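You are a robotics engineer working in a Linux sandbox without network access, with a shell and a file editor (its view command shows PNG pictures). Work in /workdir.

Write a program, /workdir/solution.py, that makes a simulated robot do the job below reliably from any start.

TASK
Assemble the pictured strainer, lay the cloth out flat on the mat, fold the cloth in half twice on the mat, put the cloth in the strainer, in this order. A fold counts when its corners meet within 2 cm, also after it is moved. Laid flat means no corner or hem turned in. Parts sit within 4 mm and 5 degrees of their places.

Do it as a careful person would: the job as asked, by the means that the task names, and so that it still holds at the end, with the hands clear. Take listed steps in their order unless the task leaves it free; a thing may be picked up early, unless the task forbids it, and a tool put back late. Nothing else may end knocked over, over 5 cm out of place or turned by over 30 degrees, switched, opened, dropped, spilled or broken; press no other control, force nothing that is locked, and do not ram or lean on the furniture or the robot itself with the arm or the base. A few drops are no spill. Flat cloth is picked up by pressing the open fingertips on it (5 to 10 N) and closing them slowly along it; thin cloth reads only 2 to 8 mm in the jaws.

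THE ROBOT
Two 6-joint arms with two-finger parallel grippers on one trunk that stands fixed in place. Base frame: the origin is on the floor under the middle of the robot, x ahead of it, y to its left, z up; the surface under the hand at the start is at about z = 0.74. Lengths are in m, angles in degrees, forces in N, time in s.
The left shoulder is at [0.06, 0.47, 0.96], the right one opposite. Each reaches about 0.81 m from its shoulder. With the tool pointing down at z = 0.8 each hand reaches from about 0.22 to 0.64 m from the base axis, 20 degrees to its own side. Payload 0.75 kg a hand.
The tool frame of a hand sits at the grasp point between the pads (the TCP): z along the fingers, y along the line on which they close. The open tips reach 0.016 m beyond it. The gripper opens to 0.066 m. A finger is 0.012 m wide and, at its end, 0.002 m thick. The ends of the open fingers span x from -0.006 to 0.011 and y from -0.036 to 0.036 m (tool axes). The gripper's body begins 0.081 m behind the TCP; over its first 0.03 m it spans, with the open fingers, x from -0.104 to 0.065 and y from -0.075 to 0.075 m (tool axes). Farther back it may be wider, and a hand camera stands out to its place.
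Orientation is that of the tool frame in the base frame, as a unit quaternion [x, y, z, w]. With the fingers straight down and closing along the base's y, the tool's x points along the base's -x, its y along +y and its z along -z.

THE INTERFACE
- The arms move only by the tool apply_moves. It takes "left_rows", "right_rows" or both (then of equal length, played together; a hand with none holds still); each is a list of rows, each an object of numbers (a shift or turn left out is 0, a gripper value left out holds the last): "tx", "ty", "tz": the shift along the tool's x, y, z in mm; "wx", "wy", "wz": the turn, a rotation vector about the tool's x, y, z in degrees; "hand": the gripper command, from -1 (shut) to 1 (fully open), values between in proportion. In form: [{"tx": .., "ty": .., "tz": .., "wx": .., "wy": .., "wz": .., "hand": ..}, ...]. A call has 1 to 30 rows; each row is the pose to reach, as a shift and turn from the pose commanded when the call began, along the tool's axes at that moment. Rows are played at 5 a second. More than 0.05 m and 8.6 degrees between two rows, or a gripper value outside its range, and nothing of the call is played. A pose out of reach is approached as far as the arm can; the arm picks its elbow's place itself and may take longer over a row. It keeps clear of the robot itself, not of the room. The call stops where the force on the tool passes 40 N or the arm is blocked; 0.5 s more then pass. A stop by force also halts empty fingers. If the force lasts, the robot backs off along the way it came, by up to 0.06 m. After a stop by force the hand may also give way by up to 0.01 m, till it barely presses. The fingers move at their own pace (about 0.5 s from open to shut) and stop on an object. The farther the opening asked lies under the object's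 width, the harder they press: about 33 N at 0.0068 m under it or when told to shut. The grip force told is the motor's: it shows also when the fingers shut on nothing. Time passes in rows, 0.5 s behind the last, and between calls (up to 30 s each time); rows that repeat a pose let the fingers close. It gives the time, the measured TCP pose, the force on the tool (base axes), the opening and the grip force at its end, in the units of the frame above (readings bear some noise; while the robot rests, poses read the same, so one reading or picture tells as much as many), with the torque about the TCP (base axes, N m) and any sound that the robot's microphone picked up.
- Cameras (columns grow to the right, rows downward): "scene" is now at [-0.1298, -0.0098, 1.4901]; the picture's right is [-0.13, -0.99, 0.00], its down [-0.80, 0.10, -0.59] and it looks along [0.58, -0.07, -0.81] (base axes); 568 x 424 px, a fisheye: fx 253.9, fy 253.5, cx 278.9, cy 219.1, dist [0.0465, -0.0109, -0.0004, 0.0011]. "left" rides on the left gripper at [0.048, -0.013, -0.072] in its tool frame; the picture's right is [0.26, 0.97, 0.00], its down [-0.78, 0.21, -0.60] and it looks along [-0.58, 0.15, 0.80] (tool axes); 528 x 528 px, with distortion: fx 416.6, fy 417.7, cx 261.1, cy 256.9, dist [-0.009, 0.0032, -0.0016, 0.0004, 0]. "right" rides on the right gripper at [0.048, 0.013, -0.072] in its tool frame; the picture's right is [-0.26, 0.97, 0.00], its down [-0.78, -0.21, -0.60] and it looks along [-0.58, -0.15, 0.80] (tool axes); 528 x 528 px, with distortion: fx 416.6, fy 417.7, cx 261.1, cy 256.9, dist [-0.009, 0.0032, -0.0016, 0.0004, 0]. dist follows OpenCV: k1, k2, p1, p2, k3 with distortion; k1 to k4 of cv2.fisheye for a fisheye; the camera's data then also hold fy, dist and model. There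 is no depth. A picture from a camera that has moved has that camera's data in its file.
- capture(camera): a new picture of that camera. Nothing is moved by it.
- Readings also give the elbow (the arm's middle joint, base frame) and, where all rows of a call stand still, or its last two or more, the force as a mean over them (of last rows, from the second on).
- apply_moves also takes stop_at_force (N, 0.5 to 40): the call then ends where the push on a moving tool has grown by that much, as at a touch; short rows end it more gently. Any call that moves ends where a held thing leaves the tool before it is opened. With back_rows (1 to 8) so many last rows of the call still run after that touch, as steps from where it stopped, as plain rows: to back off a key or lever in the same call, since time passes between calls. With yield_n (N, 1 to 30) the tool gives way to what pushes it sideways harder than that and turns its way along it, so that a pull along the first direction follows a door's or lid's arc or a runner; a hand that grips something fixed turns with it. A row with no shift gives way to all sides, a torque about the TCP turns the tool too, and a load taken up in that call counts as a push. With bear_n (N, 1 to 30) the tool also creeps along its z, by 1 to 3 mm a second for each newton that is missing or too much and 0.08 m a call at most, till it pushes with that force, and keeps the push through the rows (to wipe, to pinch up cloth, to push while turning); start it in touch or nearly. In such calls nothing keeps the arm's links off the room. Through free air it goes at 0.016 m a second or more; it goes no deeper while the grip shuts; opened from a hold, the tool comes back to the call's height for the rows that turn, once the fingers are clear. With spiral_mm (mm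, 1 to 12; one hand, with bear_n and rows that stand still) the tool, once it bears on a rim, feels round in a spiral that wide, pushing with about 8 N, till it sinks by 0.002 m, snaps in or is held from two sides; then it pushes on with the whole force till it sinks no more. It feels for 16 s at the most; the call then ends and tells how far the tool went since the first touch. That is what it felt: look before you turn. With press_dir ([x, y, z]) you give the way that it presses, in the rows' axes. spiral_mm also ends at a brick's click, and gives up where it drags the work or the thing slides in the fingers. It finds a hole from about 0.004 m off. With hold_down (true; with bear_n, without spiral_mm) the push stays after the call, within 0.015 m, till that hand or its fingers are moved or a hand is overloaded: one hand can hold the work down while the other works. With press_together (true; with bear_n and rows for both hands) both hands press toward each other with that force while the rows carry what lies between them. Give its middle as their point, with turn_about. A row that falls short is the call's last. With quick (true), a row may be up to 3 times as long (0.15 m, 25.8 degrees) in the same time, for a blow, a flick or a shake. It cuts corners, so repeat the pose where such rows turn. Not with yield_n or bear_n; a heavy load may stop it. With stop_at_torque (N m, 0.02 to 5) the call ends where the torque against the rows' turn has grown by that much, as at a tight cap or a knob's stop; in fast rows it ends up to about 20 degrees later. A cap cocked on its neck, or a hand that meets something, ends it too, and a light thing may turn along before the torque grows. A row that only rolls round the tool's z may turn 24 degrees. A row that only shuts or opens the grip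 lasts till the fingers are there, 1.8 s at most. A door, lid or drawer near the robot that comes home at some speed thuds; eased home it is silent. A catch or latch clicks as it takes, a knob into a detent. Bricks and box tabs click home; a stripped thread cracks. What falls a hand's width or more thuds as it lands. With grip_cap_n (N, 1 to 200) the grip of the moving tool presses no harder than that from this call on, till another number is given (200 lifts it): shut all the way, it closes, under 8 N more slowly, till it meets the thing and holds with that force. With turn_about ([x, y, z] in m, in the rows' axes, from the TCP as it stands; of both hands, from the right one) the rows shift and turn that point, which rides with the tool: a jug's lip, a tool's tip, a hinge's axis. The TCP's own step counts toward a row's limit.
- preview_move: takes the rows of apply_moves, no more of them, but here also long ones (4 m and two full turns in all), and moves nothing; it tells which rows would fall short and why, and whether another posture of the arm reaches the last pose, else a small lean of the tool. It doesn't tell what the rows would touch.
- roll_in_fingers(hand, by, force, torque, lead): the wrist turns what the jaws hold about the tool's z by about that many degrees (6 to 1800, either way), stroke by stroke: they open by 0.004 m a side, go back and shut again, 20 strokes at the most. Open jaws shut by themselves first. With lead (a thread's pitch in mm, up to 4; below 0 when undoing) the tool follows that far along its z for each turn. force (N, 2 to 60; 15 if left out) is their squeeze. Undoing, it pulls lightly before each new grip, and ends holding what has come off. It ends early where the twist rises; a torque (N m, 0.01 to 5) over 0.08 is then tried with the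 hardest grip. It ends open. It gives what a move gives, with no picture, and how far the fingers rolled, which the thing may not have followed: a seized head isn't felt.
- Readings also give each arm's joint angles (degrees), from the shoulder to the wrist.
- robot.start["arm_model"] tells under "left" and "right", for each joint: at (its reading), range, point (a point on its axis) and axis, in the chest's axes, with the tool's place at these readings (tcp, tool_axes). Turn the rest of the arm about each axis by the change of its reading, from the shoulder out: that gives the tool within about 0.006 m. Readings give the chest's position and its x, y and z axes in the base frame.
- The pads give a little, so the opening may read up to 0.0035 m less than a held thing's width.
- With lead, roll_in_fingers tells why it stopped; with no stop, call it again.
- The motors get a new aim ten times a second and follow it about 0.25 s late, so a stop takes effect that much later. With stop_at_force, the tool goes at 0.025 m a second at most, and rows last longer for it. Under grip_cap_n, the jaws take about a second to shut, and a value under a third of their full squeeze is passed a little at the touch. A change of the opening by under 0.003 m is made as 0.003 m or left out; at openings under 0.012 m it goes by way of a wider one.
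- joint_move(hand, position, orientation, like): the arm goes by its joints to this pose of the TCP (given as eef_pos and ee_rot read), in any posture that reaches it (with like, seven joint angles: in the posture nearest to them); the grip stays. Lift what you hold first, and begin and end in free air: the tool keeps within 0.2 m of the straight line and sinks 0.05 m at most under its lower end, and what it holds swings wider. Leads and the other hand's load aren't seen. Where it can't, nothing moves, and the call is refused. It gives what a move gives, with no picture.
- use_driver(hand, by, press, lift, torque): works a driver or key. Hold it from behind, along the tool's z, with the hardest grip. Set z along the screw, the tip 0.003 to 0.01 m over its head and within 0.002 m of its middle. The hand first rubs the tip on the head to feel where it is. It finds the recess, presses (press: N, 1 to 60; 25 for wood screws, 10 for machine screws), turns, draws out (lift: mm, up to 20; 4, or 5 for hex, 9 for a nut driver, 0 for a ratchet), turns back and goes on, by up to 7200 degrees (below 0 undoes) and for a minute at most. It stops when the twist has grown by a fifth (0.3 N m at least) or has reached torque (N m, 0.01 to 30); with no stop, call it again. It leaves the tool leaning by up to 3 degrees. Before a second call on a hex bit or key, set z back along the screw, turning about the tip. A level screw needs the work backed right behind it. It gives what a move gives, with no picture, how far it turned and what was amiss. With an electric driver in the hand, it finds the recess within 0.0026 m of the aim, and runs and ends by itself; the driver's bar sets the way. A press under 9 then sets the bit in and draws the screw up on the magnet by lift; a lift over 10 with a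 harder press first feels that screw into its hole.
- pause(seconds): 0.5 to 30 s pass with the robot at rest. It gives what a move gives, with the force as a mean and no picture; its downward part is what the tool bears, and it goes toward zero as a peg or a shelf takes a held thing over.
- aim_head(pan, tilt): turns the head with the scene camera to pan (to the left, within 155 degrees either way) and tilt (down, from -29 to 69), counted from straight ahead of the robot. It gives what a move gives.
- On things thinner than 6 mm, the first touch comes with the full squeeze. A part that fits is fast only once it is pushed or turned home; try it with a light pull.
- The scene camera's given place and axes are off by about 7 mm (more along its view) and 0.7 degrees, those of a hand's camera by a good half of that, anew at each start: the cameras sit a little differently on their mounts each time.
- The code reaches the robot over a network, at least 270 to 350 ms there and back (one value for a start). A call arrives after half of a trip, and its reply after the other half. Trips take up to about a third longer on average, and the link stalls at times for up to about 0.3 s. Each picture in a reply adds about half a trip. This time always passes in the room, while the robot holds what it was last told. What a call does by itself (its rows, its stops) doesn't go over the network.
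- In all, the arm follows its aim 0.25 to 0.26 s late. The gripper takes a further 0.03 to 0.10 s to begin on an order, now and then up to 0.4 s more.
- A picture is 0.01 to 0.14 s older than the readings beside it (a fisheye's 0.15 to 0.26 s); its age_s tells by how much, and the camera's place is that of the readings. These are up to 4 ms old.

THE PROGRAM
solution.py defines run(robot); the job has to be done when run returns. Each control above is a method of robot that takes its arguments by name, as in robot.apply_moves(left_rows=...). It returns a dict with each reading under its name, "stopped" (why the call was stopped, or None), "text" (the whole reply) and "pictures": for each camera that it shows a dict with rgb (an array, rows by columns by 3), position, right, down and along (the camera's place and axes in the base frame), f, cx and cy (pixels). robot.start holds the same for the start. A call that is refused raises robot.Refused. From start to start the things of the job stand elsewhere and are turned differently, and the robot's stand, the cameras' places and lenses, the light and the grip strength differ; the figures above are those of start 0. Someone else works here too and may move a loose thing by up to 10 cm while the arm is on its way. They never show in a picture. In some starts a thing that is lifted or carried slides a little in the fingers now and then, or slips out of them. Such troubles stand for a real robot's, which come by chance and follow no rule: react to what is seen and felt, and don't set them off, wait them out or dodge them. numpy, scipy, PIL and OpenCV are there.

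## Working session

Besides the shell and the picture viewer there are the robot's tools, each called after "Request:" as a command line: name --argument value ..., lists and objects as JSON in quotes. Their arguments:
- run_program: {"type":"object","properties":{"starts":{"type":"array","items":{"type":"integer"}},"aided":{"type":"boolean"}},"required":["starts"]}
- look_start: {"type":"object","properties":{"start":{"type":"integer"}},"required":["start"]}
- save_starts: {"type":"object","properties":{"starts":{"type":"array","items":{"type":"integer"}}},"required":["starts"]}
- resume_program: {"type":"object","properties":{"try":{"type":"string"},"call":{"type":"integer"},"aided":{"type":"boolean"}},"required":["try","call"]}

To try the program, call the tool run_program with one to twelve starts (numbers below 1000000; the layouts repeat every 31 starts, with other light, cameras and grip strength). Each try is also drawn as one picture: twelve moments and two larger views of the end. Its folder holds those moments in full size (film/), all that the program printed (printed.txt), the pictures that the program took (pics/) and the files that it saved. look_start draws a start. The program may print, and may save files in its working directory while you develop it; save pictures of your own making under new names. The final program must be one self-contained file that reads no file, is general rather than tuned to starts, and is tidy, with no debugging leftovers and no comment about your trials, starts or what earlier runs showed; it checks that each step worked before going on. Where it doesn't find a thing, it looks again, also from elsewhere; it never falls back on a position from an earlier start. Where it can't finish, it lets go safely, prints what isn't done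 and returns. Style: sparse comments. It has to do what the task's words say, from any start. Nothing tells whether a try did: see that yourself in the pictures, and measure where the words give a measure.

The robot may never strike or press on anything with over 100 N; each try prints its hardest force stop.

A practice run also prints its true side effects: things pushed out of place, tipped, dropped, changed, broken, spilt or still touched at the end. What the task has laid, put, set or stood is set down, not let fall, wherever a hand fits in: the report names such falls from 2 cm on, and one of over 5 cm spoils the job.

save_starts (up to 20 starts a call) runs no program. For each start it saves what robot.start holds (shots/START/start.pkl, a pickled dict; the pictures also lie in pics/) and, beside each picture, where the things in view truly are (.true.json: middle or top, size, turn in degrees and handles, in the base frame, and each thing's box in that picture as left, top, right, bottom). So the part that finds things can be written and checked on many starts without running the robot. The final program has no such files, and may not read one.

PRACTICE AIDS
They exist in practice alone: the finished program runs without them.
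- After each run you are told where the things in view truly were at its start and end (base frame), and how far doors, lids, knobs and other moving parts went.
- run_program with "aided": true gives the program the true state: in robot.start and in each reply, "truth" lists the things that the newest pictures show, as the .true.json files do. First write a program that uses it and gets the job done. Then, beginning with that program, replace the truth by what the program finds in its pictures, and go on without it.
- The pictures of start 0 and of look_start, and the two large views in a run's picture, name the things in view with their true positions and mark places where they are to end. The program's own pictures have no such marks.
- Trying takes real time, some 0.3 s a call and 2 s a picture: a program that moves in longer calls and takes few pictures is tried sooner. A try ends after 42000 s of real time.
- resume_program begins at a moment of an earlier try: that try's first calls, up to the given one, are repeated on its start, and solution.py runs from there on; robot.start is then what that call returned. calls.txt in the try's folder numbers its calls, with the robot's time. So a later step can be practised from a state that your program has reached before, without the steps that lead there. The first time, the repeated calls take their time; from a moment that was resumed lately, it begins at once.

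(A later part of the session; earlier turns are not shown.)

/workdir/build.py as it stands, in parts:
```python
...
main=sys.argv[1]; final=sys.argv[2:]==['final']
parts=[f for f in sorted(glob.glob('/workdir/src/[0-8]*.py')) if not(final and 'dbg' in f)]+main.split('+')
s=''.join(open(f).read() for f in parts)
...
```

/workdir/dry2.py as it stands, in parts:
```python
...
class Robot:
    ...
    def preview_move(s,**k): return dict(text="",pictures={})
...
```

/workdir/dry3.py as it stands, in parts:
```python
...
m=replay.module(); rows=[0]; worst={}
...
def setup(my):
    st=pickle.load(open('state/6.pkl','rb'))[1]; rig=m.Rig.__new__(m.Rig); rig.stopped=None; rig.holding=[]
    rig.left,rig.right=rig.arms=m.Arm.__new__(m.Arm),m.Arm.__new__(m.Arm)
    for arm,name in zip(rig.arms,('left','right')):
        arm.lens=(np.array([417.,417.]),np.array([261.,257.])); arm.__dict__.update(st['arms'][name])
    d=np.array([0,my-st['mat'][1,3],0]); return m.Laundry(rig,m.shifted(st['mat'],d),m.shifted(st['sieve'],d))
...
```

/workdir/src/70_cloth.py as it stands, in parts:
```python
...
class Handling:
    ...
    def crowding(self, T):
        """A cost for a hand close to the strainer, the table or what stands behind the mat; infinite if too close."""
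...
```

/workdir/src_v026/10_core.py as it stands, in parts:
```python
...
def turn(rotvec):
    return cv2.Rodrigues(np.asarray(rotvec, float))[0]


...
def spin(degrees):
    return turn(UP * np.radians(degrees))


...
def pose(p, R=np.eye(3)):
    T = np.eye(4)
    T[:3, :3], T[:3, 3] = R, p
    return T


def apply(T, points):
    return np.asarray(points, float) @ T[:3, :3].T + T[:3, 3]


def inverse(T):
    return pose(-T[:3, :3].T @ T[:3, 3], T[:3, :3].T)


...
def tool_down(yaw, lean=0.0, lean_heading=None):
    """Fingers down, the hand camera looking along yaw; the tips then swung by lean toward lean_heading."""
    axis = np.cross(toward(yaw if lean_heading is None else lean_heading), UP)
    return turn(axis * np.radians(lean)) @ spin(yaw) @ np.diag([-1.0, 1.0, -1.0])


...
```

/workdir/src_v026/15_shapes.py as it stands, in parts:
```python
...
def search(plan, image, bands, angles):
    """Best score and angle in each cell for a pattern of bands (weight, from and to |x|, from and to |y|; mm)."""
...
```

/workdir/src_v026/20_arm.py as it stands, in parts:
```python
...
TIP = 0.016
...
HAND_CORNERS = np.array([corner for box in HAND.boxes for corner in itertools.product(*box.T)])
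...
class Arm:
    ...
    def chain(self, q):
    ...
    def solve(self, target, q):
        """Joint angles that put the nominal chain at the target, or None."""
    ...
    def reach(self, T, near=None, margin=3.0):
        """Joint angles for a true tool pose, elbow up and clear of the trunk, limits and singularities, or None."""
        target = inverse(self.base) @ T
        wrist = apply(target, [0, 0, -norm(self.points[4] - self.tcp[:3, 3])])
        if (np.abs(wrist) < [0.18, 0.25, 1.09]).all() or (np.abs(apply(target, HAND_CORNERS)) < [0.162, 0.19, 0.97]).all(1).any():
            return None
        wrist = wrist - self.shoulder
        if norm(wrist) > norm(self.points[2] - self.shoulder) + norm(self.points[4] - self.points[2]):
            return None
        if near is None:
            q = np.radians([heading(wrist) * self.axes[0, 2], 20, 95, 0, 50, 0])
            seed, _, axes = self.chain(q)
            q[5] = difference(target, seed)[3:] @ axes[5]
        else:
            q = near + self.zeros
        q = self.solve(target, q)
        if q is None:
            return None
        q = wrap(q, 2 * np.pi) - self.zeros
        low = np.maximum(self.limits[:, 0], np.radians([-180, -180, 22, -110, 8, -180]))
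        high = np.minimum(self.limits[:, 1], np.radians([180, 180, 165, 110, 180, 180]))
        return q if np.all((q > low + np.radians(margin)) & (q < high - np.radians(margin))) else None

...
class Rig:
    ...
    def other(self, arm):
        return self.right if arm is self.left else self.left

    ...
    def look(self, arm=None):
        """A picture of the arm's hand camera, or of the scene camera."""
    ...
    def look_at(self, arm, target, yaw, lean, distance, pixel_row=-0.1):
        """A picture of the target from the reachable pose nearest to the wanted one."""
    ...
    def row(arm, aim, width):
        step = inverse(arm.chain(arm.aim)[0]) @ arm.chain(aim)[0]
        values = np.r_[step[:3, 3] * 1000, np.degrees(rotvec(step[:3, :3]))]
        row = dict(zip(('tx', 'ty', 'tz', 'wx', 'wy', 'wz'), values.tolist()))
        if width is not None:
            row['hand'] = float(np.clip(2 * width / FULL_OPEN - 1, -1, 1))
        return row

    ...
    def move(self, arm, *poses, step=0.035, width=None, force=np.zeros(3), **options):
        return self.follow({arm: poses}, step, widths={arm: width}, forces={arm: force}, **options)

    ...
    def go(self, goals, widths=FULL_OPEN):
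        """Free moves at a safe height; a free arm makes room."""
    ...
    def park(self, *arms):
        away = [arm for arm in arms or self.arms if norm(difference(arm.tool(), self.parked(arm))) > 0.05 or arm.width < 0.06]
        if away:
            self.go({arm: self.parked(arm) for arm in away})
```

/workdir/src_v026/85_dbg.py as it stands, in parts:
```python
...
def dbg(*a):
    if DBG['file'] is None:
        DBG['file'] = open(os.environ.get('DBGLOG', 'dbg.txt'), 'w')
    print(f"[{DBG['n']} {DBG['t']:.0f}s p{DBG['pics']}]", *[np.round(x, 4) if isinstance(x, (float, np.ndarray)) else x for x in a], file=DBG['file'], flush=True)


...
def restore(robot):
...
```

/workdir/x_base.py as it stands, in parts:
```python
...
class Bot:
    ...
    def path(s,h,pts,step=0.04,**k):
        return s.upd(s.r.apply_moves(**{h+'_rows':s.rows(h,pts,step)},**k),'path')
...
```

```bash
cd /workdir && cat > /tmp/k1.py <<'E'
import sys; sys.path.insert(0,'/workdir')
from dry3 import *
def P(arm,p,angle,lean,skew):
    R=m.spin(-arm.side*skew)@m.tool_down(0,lean,-90*arm.side)@m.turn([0,0,-arm.side*np.radians(angle)])
    return m.pose(p-R[:,2]*m.TIP,R)
for my in (-0.05,0.05,0.1):
    w=setup(my); ycr=max(-0.07,my-0.075)
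    for arm,y in ((w.rig.left,ycr+0.115),(w.rig.right,ycr+0.02)):
        print('my',my,arm.name,round(y,3))
        for s in (0,.25,.5,.75,1):
            p=np.array([0.22+0.244*s,y,0.742+0.105*np.sin(np.pi*s)+0.02*s]); a=180*(s+0.12*np.sin(2*np.pi*s))
            out=[]
            for lean in (60,50,45,40,30):
                ok=[]
                for sk in range(-40,41,5):
                    T=P(arm,p,a,lean,sk); q=arm.reach(T,margin=2)
                    if q is not None and (s==0 or w.crowding(T)<1): ok.append((sk,int(np.degrees(q[5]))))
                out.append(f'{lean}:{ok[0]}..{ok[-1]}' if ok else f'{lean}:-')
            print('  ',s,int(a),' '.join(out).replace(', ',','))
E
python3 /tmp/k1.py
```

```text
my -0.05 left 0.045
   0 0 60:(25,-70)..(40,-61) 50:(20,-63)..(40,-52) 45:(15,-58)..(40,-47) 40:(10,-51)..(40,-40) 30:(15,-16)..(40,-24)
   0.25 66 60:(10,8)..(40,21) 50:(5,21)..(40,29) 45:(-5,29)..(40,34) 40:(-15,48)..(40,39) 30:(-40,-164)..(40,52)
   0.5 90 60:(0,41)..(40,54) 50:(-10,58)..(40,61) 45:(-20,77)..(40,64) 40:(-25,125)..(40,69) 30:(-40,-165)..(40,78)
   0.75 113 60:(-5,65)..(40,82) 50:(-15,81)..(40,87) 45:(-25,100)..(40,89) 40:(-30,147)..(40,93) 30:(-40,-155)..(40,100)
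   1 180 60:(-5,133)..(25,149) 50:(-15,145)..(30,156) 45:(-25,156)..(35,159) 40:(-30,-170)..(35,162) 30:(-40,-101)..(40,166)
my -0.05 right -0.05
   0 0 60:(20,-74)..(40,-61) 50:(20,-63)..(40,-53) 45:(15,-59)..(40,-47) 40:(15,-49)..(40,-41) 30:(20,-18)..(40,-25)
   0.25 66 60:(15,10)..(40,20) 50:(0,17)..(40,29) 45:(-5,28)..(40,33) 40:(-15,46)..(40,39) 30:(-40,-164)..(40,51)
   0.5 90 60:(0,41)..(40,53) 50:(-15,53)..(40,60) 45:(-25,72)..(40,64) 40:(-40,-137)..(40,68) 30:(-40,-165)..(40,77)
   0.75 113 60:(-5,65)..(40,81) 50:(-20,76)..(40,86) 45:(-25,98)..(40,89) 40:(-35,168)..(40,92) 30:(-40,-155)..(40,99)
   1 180 60:(-10,128)..(30,150) 50:(-20,139)..(35,156) 45:(-30,148)..(35,158) 40:(-35,-166)..(40,160) 30:(-40,-101)..(40,165)
my 0.05 left 0.09
   0 0 60:(25,-75)..(40,-67) 50:(20,-69)..(40,-59) 45:(20,-63)..(40,-54) 40:(15,-58)..(40,-48) 30:(15,-30)..(40,-32)
   0.25 66 60:(10,4)..(40,16) 50:(5,16)..(40,23) 45:(-5,21)..(40,28) 40:(-10,37)..(40,33) 30:(-40,-164)..(40,45)
   0.5 90 60:(0,37)..(40,49) 50:(-10,52)..(40,55) 45:(-20,65)..(40,59) 40:(-25,101)..(40,63) 30:(-40,-171)..(40,72)
   0.75 113 60:(-5,62)..(40,76) 50:(-15,75)..(40,81) 45:(-25,86)..(40,83) 40:(-30,122)..(40,87) 30:(-40,-164)..(40,94)
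   1 180 60:(-5,128)..(35,146) 50:(-15,138)..(40,150) 45:(-25,144)..(40,151) 40:(-35,165)..(40,153) 30:(-40,-113)..(40,159)
my 0.05 right -0.005
   0 0 60:(20,-67)..(40,-55) 50:(15,-59)..(40,-45) 45:(15,-50)..(40,-39) 40:(15,-37)..(40,-33) 30:(20,-6)..(40,-16)
   0.25 66 60:(40,26)..(40,26) 50:(30,35)..(40,35) 45:(20,43)..(40,40) 40:(-35,-122)..(40,45) 30:(-40,-165)..(40,57)
   0.5 90 60:(40,59)..(40,59) 50:(-15,62)..(40,66) 45:(-40,-101)..(40,70) 40:(-40,-138)..(40,74) 30:(-40,-161)..(40,83)
   0.75 113 60:- 50:- 45:(-25,119)..(40,96) 40:(-40,-138)..(40,99) 30:(-40,-149)..(40,106)
   1 180 60:- 50:(-20,149)..(-15,153) 45:(-30,170)..(-15,171) 40:(-40,-97)..(30,170) 30:(-40,-93)..(15,-172)
my 0.1 left 0.14
   0 0 60:(20,-85)..(40,-72) 50:(20,-76)..(40,-66) 45:(20,-71)..(40,-61) 40:(15,-67)..(40,-56) 30:(15,-44)..(40,-42)
   0.25 66 60:(10,0)..(40,10) 50:(0,8)..(40,18) 45:(-5,15)..(40,22) 40:(-10,28)..(40,27) 30:(-25,106)..(40,39)
   0.5 90 60:(-5,32)..(40,44) 50:(-15,44)..(40,49) 45:(-20,57)..(40,53) 40:(-30,86)..(40,57) 30:(-35,160)..(40,66)
   0.75 113 60:(-5,58)..(40,71) 50:(-15,70)..(40,75) 45:(-25,78)..(40,77) 40:(-35,102)..(40,80) 30:(-35,166)..(40,87)
   1 180 60:(-10,121)..(40,141) 50:(-15,132)..(40,143) 45:(-25,136)..(40,145) 40:(-30,152)..(40,147) 30:(-40,-132)..(40,152)
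my 0.1 right 0.045
   0 0 60:(20,-60)..(40,-46) 50:(15,-49)..(40,-36) 45:(10,-41)..(40,-30) 40:(15,-22)..(40,-23) 30:(20,6)..(40,-7)
   0.25 66 60:(40,33)..(40,33) 50:(30,43)..(40,42) 45:(20,52)..(40,48) 40:(-35,-143)..(40,53) 30:(-40,-167)..(40,65)
   0.5 90 60:(40,67)..(40,67) 50:(-40,-81)..(40,74) 45:(-40,-119)..(40,78) 40:(-40,-141)..(40,82) 30:(-40,-159)..(40,90)
   0.75 113 60:- 50:(-25,104)..(-25,104) 45:(-40,-115)..(40,106) 40:(-40,-134)..(40,109) 30:(-40,-145)..(40,115)
   1 180 60:- 50:(-25,163)..(-15,168) 45:(-30,-147)..(-15,-171) 40:(-40,-83)..(-15,-153) 30:(-40,-87)..(10,-158)
```

```bash
cd /workdir && cat > /tmp/k2.py <<'E'
import sys; sys.path.insert(0,'/workdir')
from dry3 import *
def P(arm,p,angle,lean,skew):
    R=m.spin(-arm.side*skew)@m.tool_down(0,lean,-90*arm.side)@m.turn([0,0,-arm.side*np.radians(angle)])
    return m.pose(p-R[:,2]*m.TIP,R)
w=setup(0.05)
for arm,y in ((w.rig.left,0.045),(w.rig.left,0.14),(w.rig.right,-0.05),(w.rig.right,0.045)):
  for sk in (0,5,10,15):
    T=P(arm,np.array([0.218,y,0.735]),0,45,sk); target=m.inverse(arm.base)@T
    q0=arm.reach(P(arm,np.array([0.22,y,0.735]),0,45,30)); q=arm.solve(target,q0)
    c=m.apply(target,m.HAND_CORNERS); ins=(np.abs(c)<[0.162,0.19,0.97]).all(1)
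    print(arm.name,y,sk,np.degrees(q).round(),c[ins].round(3).tolist(), arm.chain(q)[1][[2,4]].round(3).tolist())
E
python3 /tmp/k2.py; cat build.py; grep -h "out of reach" runs/0*/dbg.txt | cut -c1-400 | head -8; grep -rn "preview" exp/*.py | head
```

```text
left 0.045 0 [ 60.  35. 127. 135.  30. -72.] [[0.155, 0.108, 0.837], [0.155, 0.084, 0.813], [0.155, 0.146, 0.798], [0.155, 0.122, 0.775]] [[0.171, 0.28, 1.173], [0.22, 0.198, 0.888]]
left 0.045 5 [ 58.  35. 125. 125.  31. -67.] [[0.161, 0.114, 0.837], [0.159, 0.09, 0.813], [0.162, 0.127, 0.775]] [[0.179, 0.283, 1.171], [0.233, 0.198, 0.888]]
left 0.045 10 [ 56.  36. 123. 115.  33. -63.] [] [[0.186, 0.285, 1.168], [0.246, 0.196, 0.888]]
left 0.045 15 [ 54.  37. 121. 105.  35. -59.] [] [[0.192, 0.286, 1.166], [0.259, 0.193, 0.888]]
left 0.14 0 [ 48.  31. 143. 134.  41. -84.] [[0.155, 0.179, 0.813]] [[0.198, 0.317, 1.186], [0.219, 0.293, 0.888]]
left 0.14 5 [ 46.  31. 141. 125.  41. -81.] [[0.158, 0.185, 0.812]] [[0.205, 0.321, 1.185], [0.233, 0.293, 0.888]]
left 0.14 10 [ 44.  32. 139. 115.  40. -78.] [] [[0.21, 0.325, 1.184], [0.246, 0.291, 0.888]]
left 0.14 15 [ 42.  32. 136. 107.  41. -75.] [] [[0.215, 0.328, 1.182], [0.259, 0.288, 0.888]]
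right -0.05 0 [ 60.  35. 128. 136.  31. -73.] [[0.152, -0.151, 0.798], [0.152, -0.127, 0.774], [0.152, -0.113, 0.836], [0.153, -0.089, 0.812]] [[0.171, -0.281, 1.173], [0.217, -0.203, 0.887]]
right -0.05 5 [ 57.  35. 126. 125.  32. -68.] [[0.161, -0.156, 0.798], [0.159, -0.132, 0.774], [0.158, -0.118, 0.836], [0.156, -0.094, 0.812]] [[0.179, -0.283, 1.171], [0.231, -0.202, 0.887]]
right -0.05 10 [ 56.  36. 124. 115.  33. -64.] [[0.16, -0.099, 0.812]] [[0.186, -0.285, 1.169], [0.244, -0.2, 0.887]]
right -0.05 15 [ 54.  36. 122. 106.  35. -60.] [] [[0.192, -0.287, 1.166], [0.257, -0.197, 0.887]]
right 0.045 0 [ 66.  41. 108. 126.  20. -54.] [[0.153, -0.056, 0.798], [0.153, -0.032, 0.774], [0.153, -0.018, 0.836], [0.153, 0.006, 0.812]] [[0.157, -0.247, 1.146], [0.218, -0.108, 0.887]]
right 0.045 5 [ 65.  42. 107. 113.  23. -48.] [[0.162, -0.061, 0.798], [0.16, -0.037, 0.774], [0.158, -0.023, 0.836], [0.156, 0.001, 0.812]] [[0.164, -0.248, 1.143], [0.231, -0.107, 0.887]]
right 0.045 10 [ 63.  43. 105. 103.  26. -42.] [[0.16, -0.004, 0.812]] [[0.171, -0.249, 1.14], [0.244, -0.105, 0.887]]
right 0.045 15 [ 62.  44. 103.  94.  29. -38.] [] [[0.178, -0.25, 1.136], [0.257, -0.102, 0.887]]
"""build.py MAIN [final | RUN:CALL...]: concatenates src/ with the given main into solution.py; starts embed stored calibrations"""
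import sys,glob,re,pickle,zlib,base64
main=sys.argv[1]; final=sys.argv[2:]==['final']
parts=[f for f in sorted(glob.glob('/workdir/src/[0-8]*.py')) if not(final and 'dbg' in f)]+main.split('+')
s=''.join(open(f).read() for f in parts)
if final: s=''.join(l for l in s.splitlines(True) if not l.rstrip().endswith('# DBG')); s=re.sub(r'\n{4,}','\n\n\n',s).rstrip()+'\n'
else:
    states={}
    for spec in sys.argv[2:]:
        if spec=='fresh':
            for g in glob.glob('/workdir/state/*.pkl'):
                st=pickle.load(open(g,'rb'))[1]; states[-1-st['start']]=dict(st,truth={'mat':st['truth']['mat']})
            continue
        run,call=spec.split(':'); t=[float(l.split()[1]) for l in open(f'/workdir/runs/{run}/calls.txt') if l.split()[0]==call][0]
        states[t]=pickle.load(open(f"/workdir/state/{re.search(r'start([0-9]+)',run)[1]}.pkl",'rb'))[1]
    s+='\n\nrun = recorded(run)\nSTATES = '+repr(base64.b64encode(zlib.compress(pickle.dumps(states))).decode())+'\n'
open('/workdir/solution.py','w').write(s); compile(s,'solution.py','exec')
[554 1055s p103] STOPPED left hand out of reach, approached as far as the arm can: row 11 (row 11: the arm would meet the other arm; short by 0.029 m and 6.0 degrees)
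[570 1083s p105] STOPPED left hand out of reach, approached as far as the arm can: row 10 (row 10: the arm would meet the other arm; short by 0.008 m and 1.0 degrees)
[547 961s p97] STOPPED left hand out of reach, approached as far as the arm can: row 7 (row 7: the arm would meet the other arm; short by 0.011 m and 1.0 degrees)
[279 493s p56] STOPPED left hand out of reach, approached as far as the arm can: row 28 (row 28: the arm would meet the other arm; short by 0.012 m and 1.0 degrees)
[280 495s p56] STOPPED left hand out of reach, approached as far as the arm can: row 4 (row 4: the arm would meet the other arm; short by 0.027 m and 1.0 degrees)
[414 766s p80] STOPPED left hand out of reach, approached as far as the arm can: row 11 (row 11: the arm would meet the other arm; short by 0.024 m and 5.0 degrees)
[454 834s p82] STOPPED left hand out of reach, approached as far as the arm can: row 12 (row 12: the arm would meet the other arm; short by 0.023 m and 5.0 degrees)
[573 1102s p98] STOPPED left hand out of reach, approached as far as the arm can: row 27 (row 27: the arm would meet the other arm; short by 0.019 m and 4.0 degrees)
exp/r3.py:27:            r = robot.preview_move(**rows)
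exp/r3.py:32:    pickle.dump(out, open('previews.pkl', 'wb'))
```

```bash
cd /workdir && sed -i 's/\[-180, -180, 22, -110, 8, -180\]/[-180, -180, 22, -130, 8, -180]/; s/\[180, 180, 165, 110, 180, 180\]/[180, 180, 165, 130, 180, 180]/' src/20_arm.py && cat > exp/p1.py <<'E'


def run(robot):
    rig, mat, sieve = restore(robot)
    rig.park()
    def P(arm, p, lean, skew):
        R = spin(-arm.side * skew) @ tool_down(0, lean, -90 * arm.side)
        return pose(p - R[:, 2] * TIP, R)
    for arm, ys in ((rig.left, (0.045, 0.14)), (rig.right, (-0.05, 0.0))):
        rig.park()
        rig.go({arm: P(arm, np.array([0.25, ys[0], 0.9]), 45, 20)})
        rig.look(); rig.look(rig.other(arm))
        for y, x, lean, skew in itertools.product(ys, (0.22, 0.2, 0.18), (45,), (10, 0)):
            T = P(arm, np.array([x, y, 0.735]), lean, skew)
            q = arm.solve(inverse(arm.base) @ T, arm.goal)
            rows = [rig.row(arm, arm.goal + (q - arm.goal) * s, 0.066) for s in (0.3, 0.6, 0.8, 1)]
            r = robot.preview_move(**{arm.name + '_rows': rows})
            dbg(arm.name, y, x, lean, skew, np.degrees(q).round(), r['text'][:330].replace('\n', ' | '))
    arm = rig.right
    rig.move(arm, P(arm, np.array([0.25, -0.05, 0.80]), 45, 20))
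    for yaw, p in ((-60, (0.25, -0.06, 0.82)), (-120, (0.25, -0.06, 0.82)), (-90, (0.25, -0.06, 0.82))):
        for lean in (50, 40, 30):
            if rig.look_at(rig.left, np.array(p), yaw, lean, 0.25):
                break
E
python3 build.py exp/p1.py fresh
```

```text
(no output)
```

Request:
run_program --starts '[0]' --aided true

```text
start 0: the program ran to its end; ended at 38 s after 41 calls; force stops 0; side effects: none; picture: runs/028_start0/film.png
truly, at the start (base frame, m): bearer rail middle [0.568, -0.399, 0.757], turned -91.0 degrees; bearer rail middle [0.756, -0.447, 0.757], turned -93.0 degrees; bearer rail middle [0.659, -0.173, 0.757], turned -86.0 degrees; strainer middle [0.387, 0.274, 0.758], turned -86.0 degrees; cloth middle [0.605, 0.208, 0.757], its own corners [[0.647, 0.301, 0.741], [0.632, 0.202, 0.741], [0.604, 0.084, 0.748], [0.618, 0.283, 0.747]], 27% lying open; mat top [0.453, -0.05, 0.744], turned 90.0 degrees; strain sieve top [0.387, 0.274, 0.751], turned -86.0 degrees; stoneware dish middle [0.398, -0.375, 0.765], turned -90.0 degrees
truly, at the end (base frame, m): bearer rail middle [0.568, -0.399, 0.757], turned -91.0 degrees; bearer rail middle [0.756, -0.447, 0.757], turned -93.0 degrees; bearer rail middle [0.659, -0.173, 0.757], turned -86.0 degrees; strainer middle [0.387, 0.274, 0.758], turned -86.0 degrees; cloth middle [0.605, 0.208, 0.757], its own corners [[0.647, 0.301, 0.741], [0.632, 0.202, 0.741], [0.604, 0.084, 0.748], [0.618, 0.283, 0.747]], 27% lying open; mat top [0.453, -0.05, 0.744], turned 90.0 degrees; strain sieve top [0.387, 0.274, 0.751], turned -86.0 degrees; stoneware dish middle [0.398, -0.375, 0.765], turned -90.0 degrees
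```

```bash
cd /workdir && cut -c1-330 runs/028_start0/dbg.txt | sed 's/time_s.*//' | head -40; ls runs/028_start0/pics/*.png; cat pp.py
```

```text
[1 1s p0] restored 0
[8 10s p2] left 0.045 0.22 45 10 [ 56.  36. 123. 115.  33. -63.] left hand would fall short: row 4 (row 4: the arm would meet the robot's body; short by 0.038 m and 4.0 degrees; no clear posture reaches the last pose from here; it does with the tool turned by [-9.0, 9.0, -7.0] degrees about the base axes)
[9 10s p2] left 0.045 0.22 45 0 [ 60.  35. 127. 135.  31. -71.] left hand would fall short: row 4 (row 4: the arm would meet the robot's body; short by 0.045 m and 7.0 degrees; no clear posture reaches the last pose from here; it does with the tool turned by [-21.0, 15.0, -15.0] degrees about the base axes)
[10 10s p2] left 0.045 0.2 45 10 [ 59.  36. 126. 121.  33. -66.] left hand would fall short: row 4 (row 4: the arm would meet the robot's body; short by 0.043 m and 5.0 degrees; no clear posture reaches the last pose from here; it does with the tool turned by [-18.0, 18.0, -15.0] degrees about the base axes)
[11 10s p2] left 0.045 0.2 45 0 [ 63.  35. 129. 141.  31. -75.] left hand would fall short: row 4 (row 4: the arm would meet the robot's body; short by 0.045 m and 7.0 degrees; no clear posture reaches the last pose from here; it does with the tool turned by [0.0, 21.0, -21.0] degrees about the base axes)
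[12 10s p2] left 0.045 0.18 45 10 [ 63.  35. 128. 127.  33. -69.] left hand would fall short: row 3, 4 (row 3: the arm would meet the robot's body; short by 0.029 m and 3.0 degrees; no clear posture reaches the last pose from here)
[13 10s p2] left 0.045 0.18 45 0 [ 67.  34. 131. 147.  32. -77.] left hand would fall short: row 3, 4 (row 3: the arm would meet the robot's body; short by 0.045 m and 7.0 degrees; no clear posture reaches the last pose from here)
[14 10s p2] left 0.14 0.22 45 10 [ 45.  32. 139. 116.  41. -78.] left hand would fall short: row 4 (row 4: the arm would meet the robot's body; short by 0.044 m and 5.0 degrees; no clear posture reaches the last pose from here; it does with the tool turned by [-9.0, 9.0, -7.0] degrees about the base axes)
[15 10s p2] left 0.14 0.22 45 0 [ 49.  32. 143. 134.  41. -84.] left hand would fall short: row 3, 4 (row 3: the arm would meet the robot's body; short by 0.004 m and 1.0 degrees; no clear posture reaches the last pose from here; it does with the tool turned by [-21.0, 15.0, -15.0] degrees about the base axes)
[16 10s p2] left 0.14 0.2 45 10 [ 48.  32. 142. 122.  42. -81.] left hand would fall short: row 3, 4 (row 3: the arm would meet the robot's body; short by 0.008 m and 1.0 degrees; no clear posture reaches the last pose from here; it does with the tool turned by [-18.0, 18.0, -15.0] degrees about the base axes)
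[17 10s p2] left 0.14 0.2 45 0 [ 53.  31. 145. 140.  43. -86.] left hand would fall short: row 3, 4 (row 3: the arm would meet the robot's body; short by 0.004 m and 1.0 degrees; no clear posture reaches the last pose from here; it does with the tool turned by [0.0, 21.0, -21.0] degrees about the base axes)
[18 10s p2] left 0.14 0.18 45 10 [ 52.  32. 144. 128.  43. -84.] left hand would fall short: row 3, 4 (row 3: the arm would meet the robot's body; short by 0.041 m and 4.0 degrees; no clear posture reaches the last pose from here)
[19 10s p2] left 0.14 0.18 45 0 [ 57.  31. 148. 146.  44. -88.] left hand would fall short: row 2, 3, 4 (row 2: the arm would meet the robot's body; short by 0.013 m and 2.0 degrees; no clear posture reaches the last pose from here)
[24 23s p4] right -0.05 0.22 45 10 [ 55.  36. 124. 114.  33. -63.] right hand would fall short: row 4 (row 4: the arm would meet the robot's body; short by 0.031 m and 3.0 degrees; no clear posture reaches the last pose from here; it does with the tool turned by [-12.0, 6.0, 8.0] degrees about the base axes)
[25 23s p4] right -0.05 0.22 45 0 [ 59.  35. 128. 134.  31. -72.] right hand would fall short: row 4 (row 4: the arm would meet the robot's body; short by 0.043 m and 7.0 degrees; no clear posture reaches the last pose from here; it does with the tool turned by [0.0, 11.0, 11.0] degrees about the base axes)
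[26 23s p4] right -0.05 0.2 45 10 [ 58.  35. 126. 120.  33. -67.] right hand would fall short: row 4 (row 4: the arm would meet the robot's body; short by 0.041 m and 5.0 degrees; no clear posture reaches the last pose from here; it does with the tool turned by [-23.0, 11.0, 15.0] degrees about the base axes)
[27 23s p4] right -0.05 0.2 45 0 [ 62.  34. 130. 140.  32. -75.] right hand would fall short: row 4 (row 4: the arm would meet the robot's body; short by 0.044 m and 7.0 degrees; no clear posture reaches the last pose from here; it does with the tool turned by [0.0, 21.0, 21.0] degrees about the base axes)
[28 23s p4] right -0.05 0.18 45 10 [ 61.  34. 129. 126.  33. -70.] right hand would fall short: row 3, 4 (row 3: the arm would meet the robot's body; short by 0.006 m and 1.0 degrees; no clear posture reaches the last pose from here)
[29 23s p4] right -0.05 0.18 45 0 [ 66.  34. 132. 146.  32. -78.] right hand would fall short: row 3, 4 (row 3: the arm would meet the robot's body; short by 0.03 m and 4.0 degrees; no clear posture reaches the last pose from here)
[30 23s p4] right 0.0 0.22 45 10 [ 59.  39. 114. 110.  29. -53.] right hand would fall short: row 4 (row 4: the arm would meet the robot's body; short by 0.028 m and 3.0 degrees; no clear posture reaches the last pose from here; it does with the tool turned by [-12.0, 6.0, 8.0] degrees about the base axes)
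[31 23s p4] right 0.0 0.22 45 0 [ 63.  38. 118. 131.  26. -64.] right hand would fall short: row 4 (row 4: the arm would meet the robot's body; short by 0.04 m and 6.0 degrees; no clear posture reaches the last pose from here; it does with the tool turned by [0.0, 11.0, 11.0] degrees about the base axes)
[32 23s p4] right 0.0 0.2 45 10 [ 62.  38. 117. 115.  29. -57.] right hand would fall short: row 4 (row 4: the arm would meet the robot's body; short by 0.039 m and 4.0 degrees; no clear posture reaches the last pose from here; it does with the tool turned by [-23.0, 11.0, 15.0] degrees about the base axes)
[33 23s p4] right 0.0 0.2 45 0 [ 66.  37. 120. 137.  26. -68.] right hand would fall short: row 4 (row 4: the arm would meet the robot's body; short by 0.04 m and 6.0 degrees; no clear posture reaches the last pose from here; it does with the tool turned by [0.0, 21.0, 21.0] degrees about the base axes)
[34 23s p4] right 0.0 0.18 45 10 [ 65.  38. 119. 121.  28. -61.] right hand would fall short: row 4 (row 4: the arm would meet the robot's body; short by 0.044 m and 5.0 degrees; no clear posture reaches the last pose from here)
[35 23s p4] right 0.0 0.18 45 0 [ 69.  37. 121. 144.  26. -71.] right hand would fall short: row 3, 4 (row 3: the arm would meet the robot's body; short by 0.014 m and 2.0 degrees; no clear posture reaches the last pose from here)
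[41 37s p6] cpu 0.7171
runs/028_start0/pics/000_left.png
runs/028_start0/pics/000_right.png
runs/028_start0/pics/000_scene.png
runs/028_start0/pics/007_scene.png
runs/028_start0/pics/008_right.png
runs/028_start0/pics/024_scene.png
runs/028_start0/pics/025_left.png
runs/028_start0/pics/043_left.png
runs/028_start0/pics/045_left.png
"""pp.py cols scale RUN_startN:p,p ... : montage of my p-numbered pictures -> v/a.png (hand pictures turned upright with -r)"""
import sys,glob,cv2,numpy as np
rot='-r' in sys.argv; a=[x for x in sys.argv[1:] if x!='-r']; cols,scale=int(a[0]),float(a[1]); ims=[]
for spec in a[2:]:
    run,ps=spec.split(':'); fs=[f for f in sorted(glob.glob(f'runs/{run}/pics/*.png')) if not f.split('/')[-1].startswith('000')]
    for p in ps.split(','):
        im=cv2.imread(fs[int(p)-1])
        if 'scene' in fs[int(p)-1]: im=cv2.resize(im[110:320,175:385],(528,528),interpolation=cv2.INTER_CUBIC)
        elif rot: im=np.ascontiguousarray(im[::-1,::-1])
        im=cv2.resize(im,None,fx=scale,fy=scale,interpolation=cv2.INTER_AREA); cv2.putText(im,f"{run.split('start')[1]}:p{p}",(4,16),0,0.55,(0,255,255),2); ims.append(im)
while len(ims)%cols: ims.append(ims[0]*0)
cv2.imwrite('v/a.png',np.vstack([np.hstack(ims[i:i+cols]) for i in range(0,len(ims),cols)]))
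```

```bash
cd /workdir && python3 -c "
import cv2,numpy as np
a=[cv2.imread(f'runs/028_start0/pics/{n}.png') for n in ('007_scene','024_scene','043_left','045_left')]
top=np.hstack([cv2.resize(x,(704,526)) for x in a[:2]]); bot=np.hstack([cv2.resize(x,(704,704)) for x in a[2:]])
cv2.imwrite('v/a.png',np.vstack([top,bot]))"
```

```text
(no output)
```

View /workdir/v/a.png

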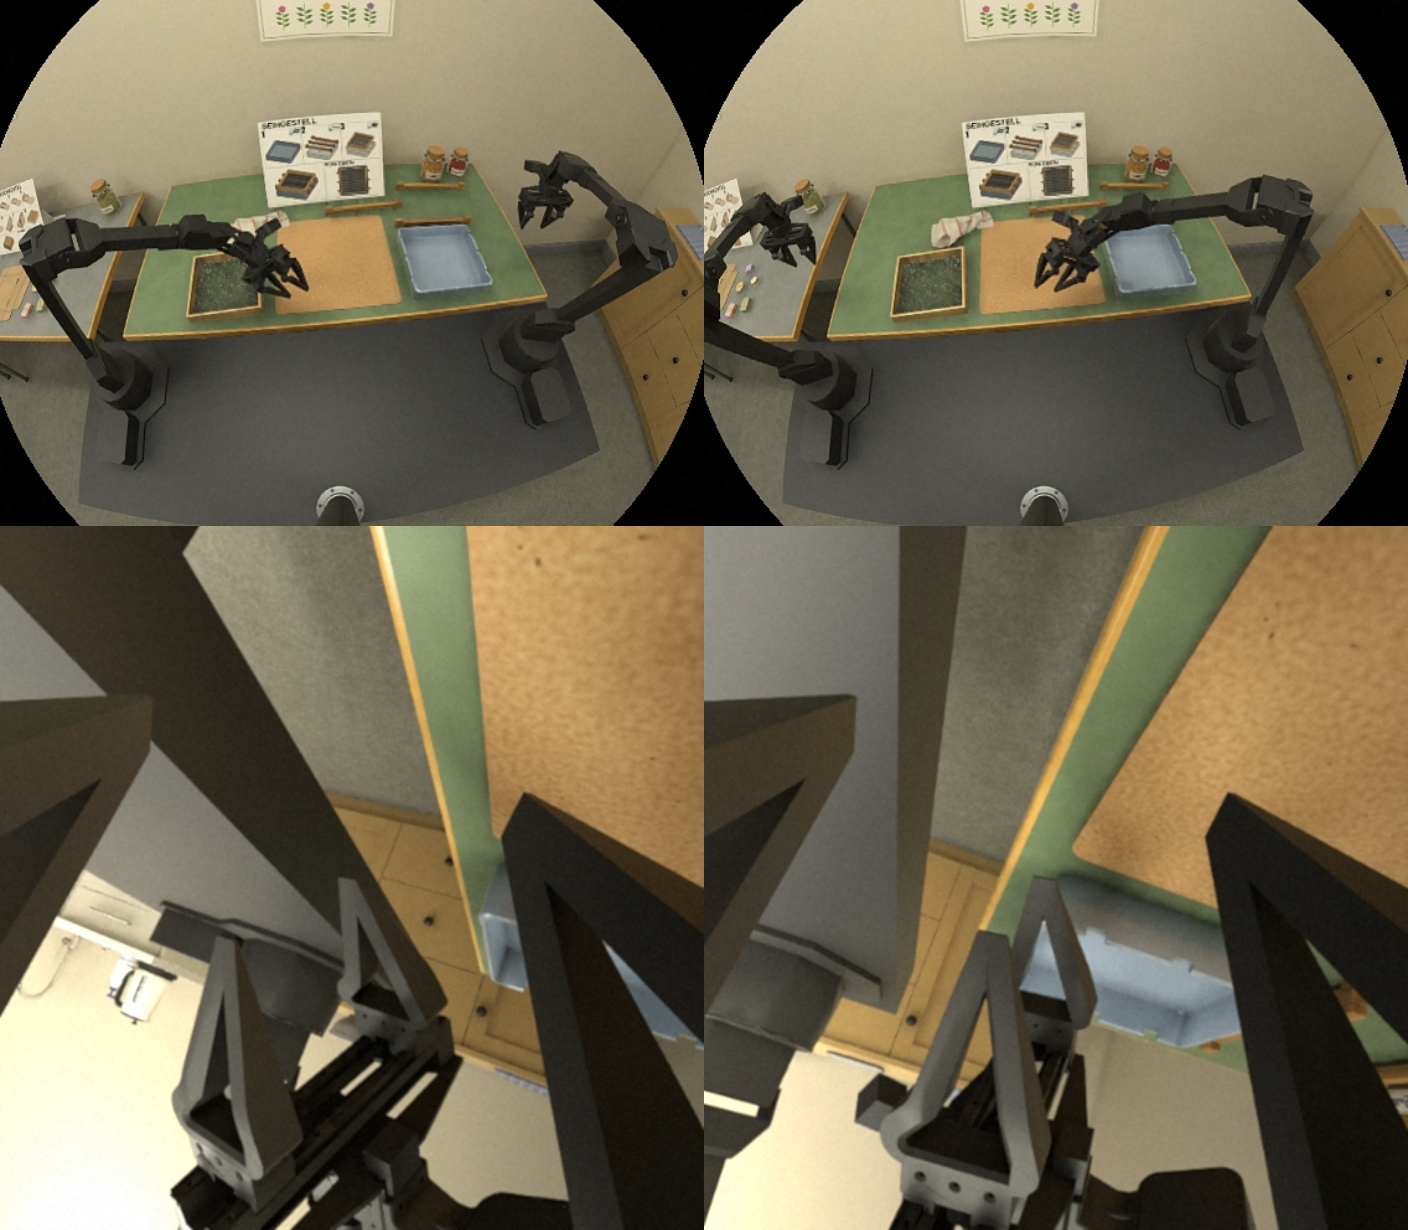

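```bash
cd /workdir && cat > exp/p1.py <<'E'


def run(robot):
    import re
    rig, mat, sieve = restore(robot)
    rig.park()
    def P(arm, p, lean, skew, roll):
        R = spin(-arm.side * skew) @ tool_down(0, lean, -90 * arm.side) @ turn([0, 0, -arm.side * np.radians(roll)])
        return pose(p - R[:, 2] * TIP, R)
    for arm, y in ((rig.left, 0.06), (rig.right, -0.05)):
        rig.park()
        rig.go({arm: P(arm, np.array([0.26, y, 0.88]), 45, 20, 0)})
        for lean, skew, roll, z in [*itertools.product((45,), (10, 20, 30), (-10, 0, 15, 30), (0.735,)), *itertools.product((35, 50), (15,), (0, 15), (0.735,)), *itertools.product((45,), (10,), (0,), (0.75, 0.765, 0.78, 0.8))]:
            xs = 0.25 - 0.003 * np.arange(24)
            q, rows = arm.goal, []
            for x in xs:
                q = arm.solve(P(arm, np.array([x, y, z]), lean, skew, roll), q)
                rows.append(rig.row(arm, q, 0.066))
            r = robot.preview_move(**{arm.name + '_rows': rows})
            first = re.search(r'row (\d+)', r['text'])
            x = xs[int(first[1]) - 1] if first and 'short' in r['text'] else 0
            c = apply(P(arm, np.array([x, y, z]), lean, skew, roll), HAND_CORNERS)
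            dbg(arm.name, lean, skew, roll, z, 'first short', x, 'corner', c[c[:, 0].argmin()], 'body' in r['text'])
E
python3 build.py exp/p1.py fresh
```

```text
(no output)
```

Request:
run_program --starts '[0]' --aided true

```text
start 0: the program ran to its end; ended at 32 s after 47 calls; force stops 0; side effects: none; picture: runs/029_start0/film.png
truly, at the start (base frame, m): bearer rail middle [0.568, -0.399, 0.757], turned -91.0 degrees; bearer rail middle [0.756, -0.447, 0.757], turned -93.0 degrees; bearer rail middle [0.659, -0.173, 0.757], turned -86.0 degrees; strainer middle [0.387, 0.274, 0.758], turned -86.0 degrees; cloth middle [0.605, 0.208, 0.757], its own corners [[0.647, 0.301, 0.741], [0.632, 0.202, 0.741], [0.604, 0.084, 0.748], [0.618, 0.283, 0.747]], 27% lying open; mat top [0.453, -0.05, 0.744], turned 90.0 degrees; strain sieve top [0.387, 0.274, 0.751], turned -86.0 degrees; stoneware dish middle [0.398, -0.375, 0.765], turned -90.0 degrees
truly, at the end (base frame, m): bearer rail middle [0.756, -0.447, 0.757], turned -93.0 degrees; bearer rail middle [0.659, -0.173, 0.757], turned -86.0 degrees; strainer middle [0.387, 0.274, 0.758], turned -86.0 degrees; cloth middle [0.605, 0.208, 0.757], its own corners [[0.647, 0.301, 0.741], [0.632, 0.202, 0.741], [0.604, 0.084, 0.748], [0.618, 0.283, 0.747]], 27% lying open; mat top [0.453, -0.05, 0.744], turned 90.0 degrees; strain sieve top [0.387, 0.274, 0.751], turned -86.0 degrees; stoneware dish middle [0.398, -0.375, 0.765], turned -90.0 degrees
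```

```bash
cd /workdir && cut -d']' -f2- runs/029_start0/dbg.txt | cut -c1-120
```

```text
 restored 0
 left 45 10 -10 0.735 first short 0.226 corner [0.1665 0.1184 0.8038] True
 left 45 10 0 0.735 first short 0.226 corner [0.1687 0.1096 0.8121] True
 left 45 10 15 0.735 first short 0.223 corner [0.1655 0.1357 0.7864] True
 left 45 10 30 0.735 first short 0.217 corner [0.1572 0.1229 0.7994] True
 left 45 20 -10 0.735 first short 0.211 corner [0.1626 0.1278 0.8038] True
 left 45 20 0 0.735 first short 0.214 corner [0.1662 0.1188 0.8121] True
 left 45 20 15 0.735 first short 0.211 corner [0.1675 0.1445 0.7864] True
 left 45 20 30 0.735 first short 0.208 corner [0.16   0.1323 0.7994] True
 left 45 30 -10 0.735 first short 0.202 corner [0.1661 0.1352 0.8038] True
 left 45 30 0 0.735 first short 0.199 corner [0.1622 0.1262 0.8121] True
 left 45 30 15 0.735 first short 0.199 corner [0.1645 0.1118 0.8233] True
 left 45 30 30 0.735 first short 0.196 corner [0.1613 0.1395 0.7994] True
 left 35 15 0 0.735 first short 0.223 corner [0.1667 0.1009 0.8177] True
 left 35 15 15 0.735 first short 0.223 corner [0.1697 0.1308 0.7969] True
 left 50 15 0 0.735 first short 0.217 corner [0.166  0.1207 0.8084] True
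 left 50 15 15 0.735 first short 0.217 corner [0.1674 0.1445 0.7806] True
 left 45 10 0 0.75 first short 0.226 corner [0.1687 0.1096 0.8271] True
 left 45 10 0 0.765 first short 0.22 corner [0.1627 0.1096 0.8421] True
 left 45 10 0 0.78 first short 0.19 corner [0.1327 0.1096 0.8571] True
 left 45 10 0 0.8 first short 0.187 corner [0.1297 0.1096 0.8771] True
 right 45 10 -10 0.735 first short 0.226 corner [ 0.1665 -0.1084  0.8038] True
 right 45 10 0 0.735 first short 0.226 corner [ 0.1687 -0.0996  0.8121] True
 right 45 10 15 0.735 first short 0.223 corner [ 0.1655 -0.1257  0.7864] True
 right 45 10 30 0.735 first short 0.217 corner [ 0.1572 -0.1129  0.7994] True
 right 45 20 -10 0.735 first short 0.211 corner [ 0.1626 -0.1178  0.8038] True
 right 45 20 0 0.735 first short 0.214 corner [ 0.1662 -0.1088  0.8121] True
 right 45 20 15 0.735 first short 0.211 corner [ 0.1675 -0.1345  0.7864] True
 right 45 20 30 0.735 first short 0.208 corner [ 0.16   -0.1223  0.7994] True
 right 45 30 -10 0.735 first short 0.202 corner [ 0.1661 -0.1252  0.8038] True
 right 45 30 0 0.735 first short 0.199 corner [ 0.1622 -0.1162  0.8121] True
 right 45 30 15 0.735 first short 0.199 corner [ 0.1645 -0.1018  0.8233] True
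 right 45 30 30 0.735 first short 0.196 corner [ 0.1613 -0.1295  0.7994] True
 right 35 15 0 0.735 first short 0.223 corner [ 0.1667 -0.0909  0.8177] True
 right 35 15 15 0.735 first short 0.223 corner [ 0.1697 -0.1208  0.7969] True
 right 50 15 0 0.735 first short 0.217 corner [ 0.166  -0.1107  0.8084] True
 right 50 15 15 0.735 first short 0.217 corner [ 0.1674 -0.1345  0.7806] True
 right 45 10 0 0.75 first short 0.226 corner [ 0.1687 -0.0996  0.8271] True
 right 45 10 0 0.765 first short 0.22 corner [ 0.1627 -0.0996  0.8421] True
 right 45 10 0 0.78 first short 0.19 corner [ 0.1327 -0.0996  0.8571] True
 right 45 10 0 0.8 first short 0.187 corner [ 0.1297 -0.0996  0.8771] True
 cpu 1.2748
```

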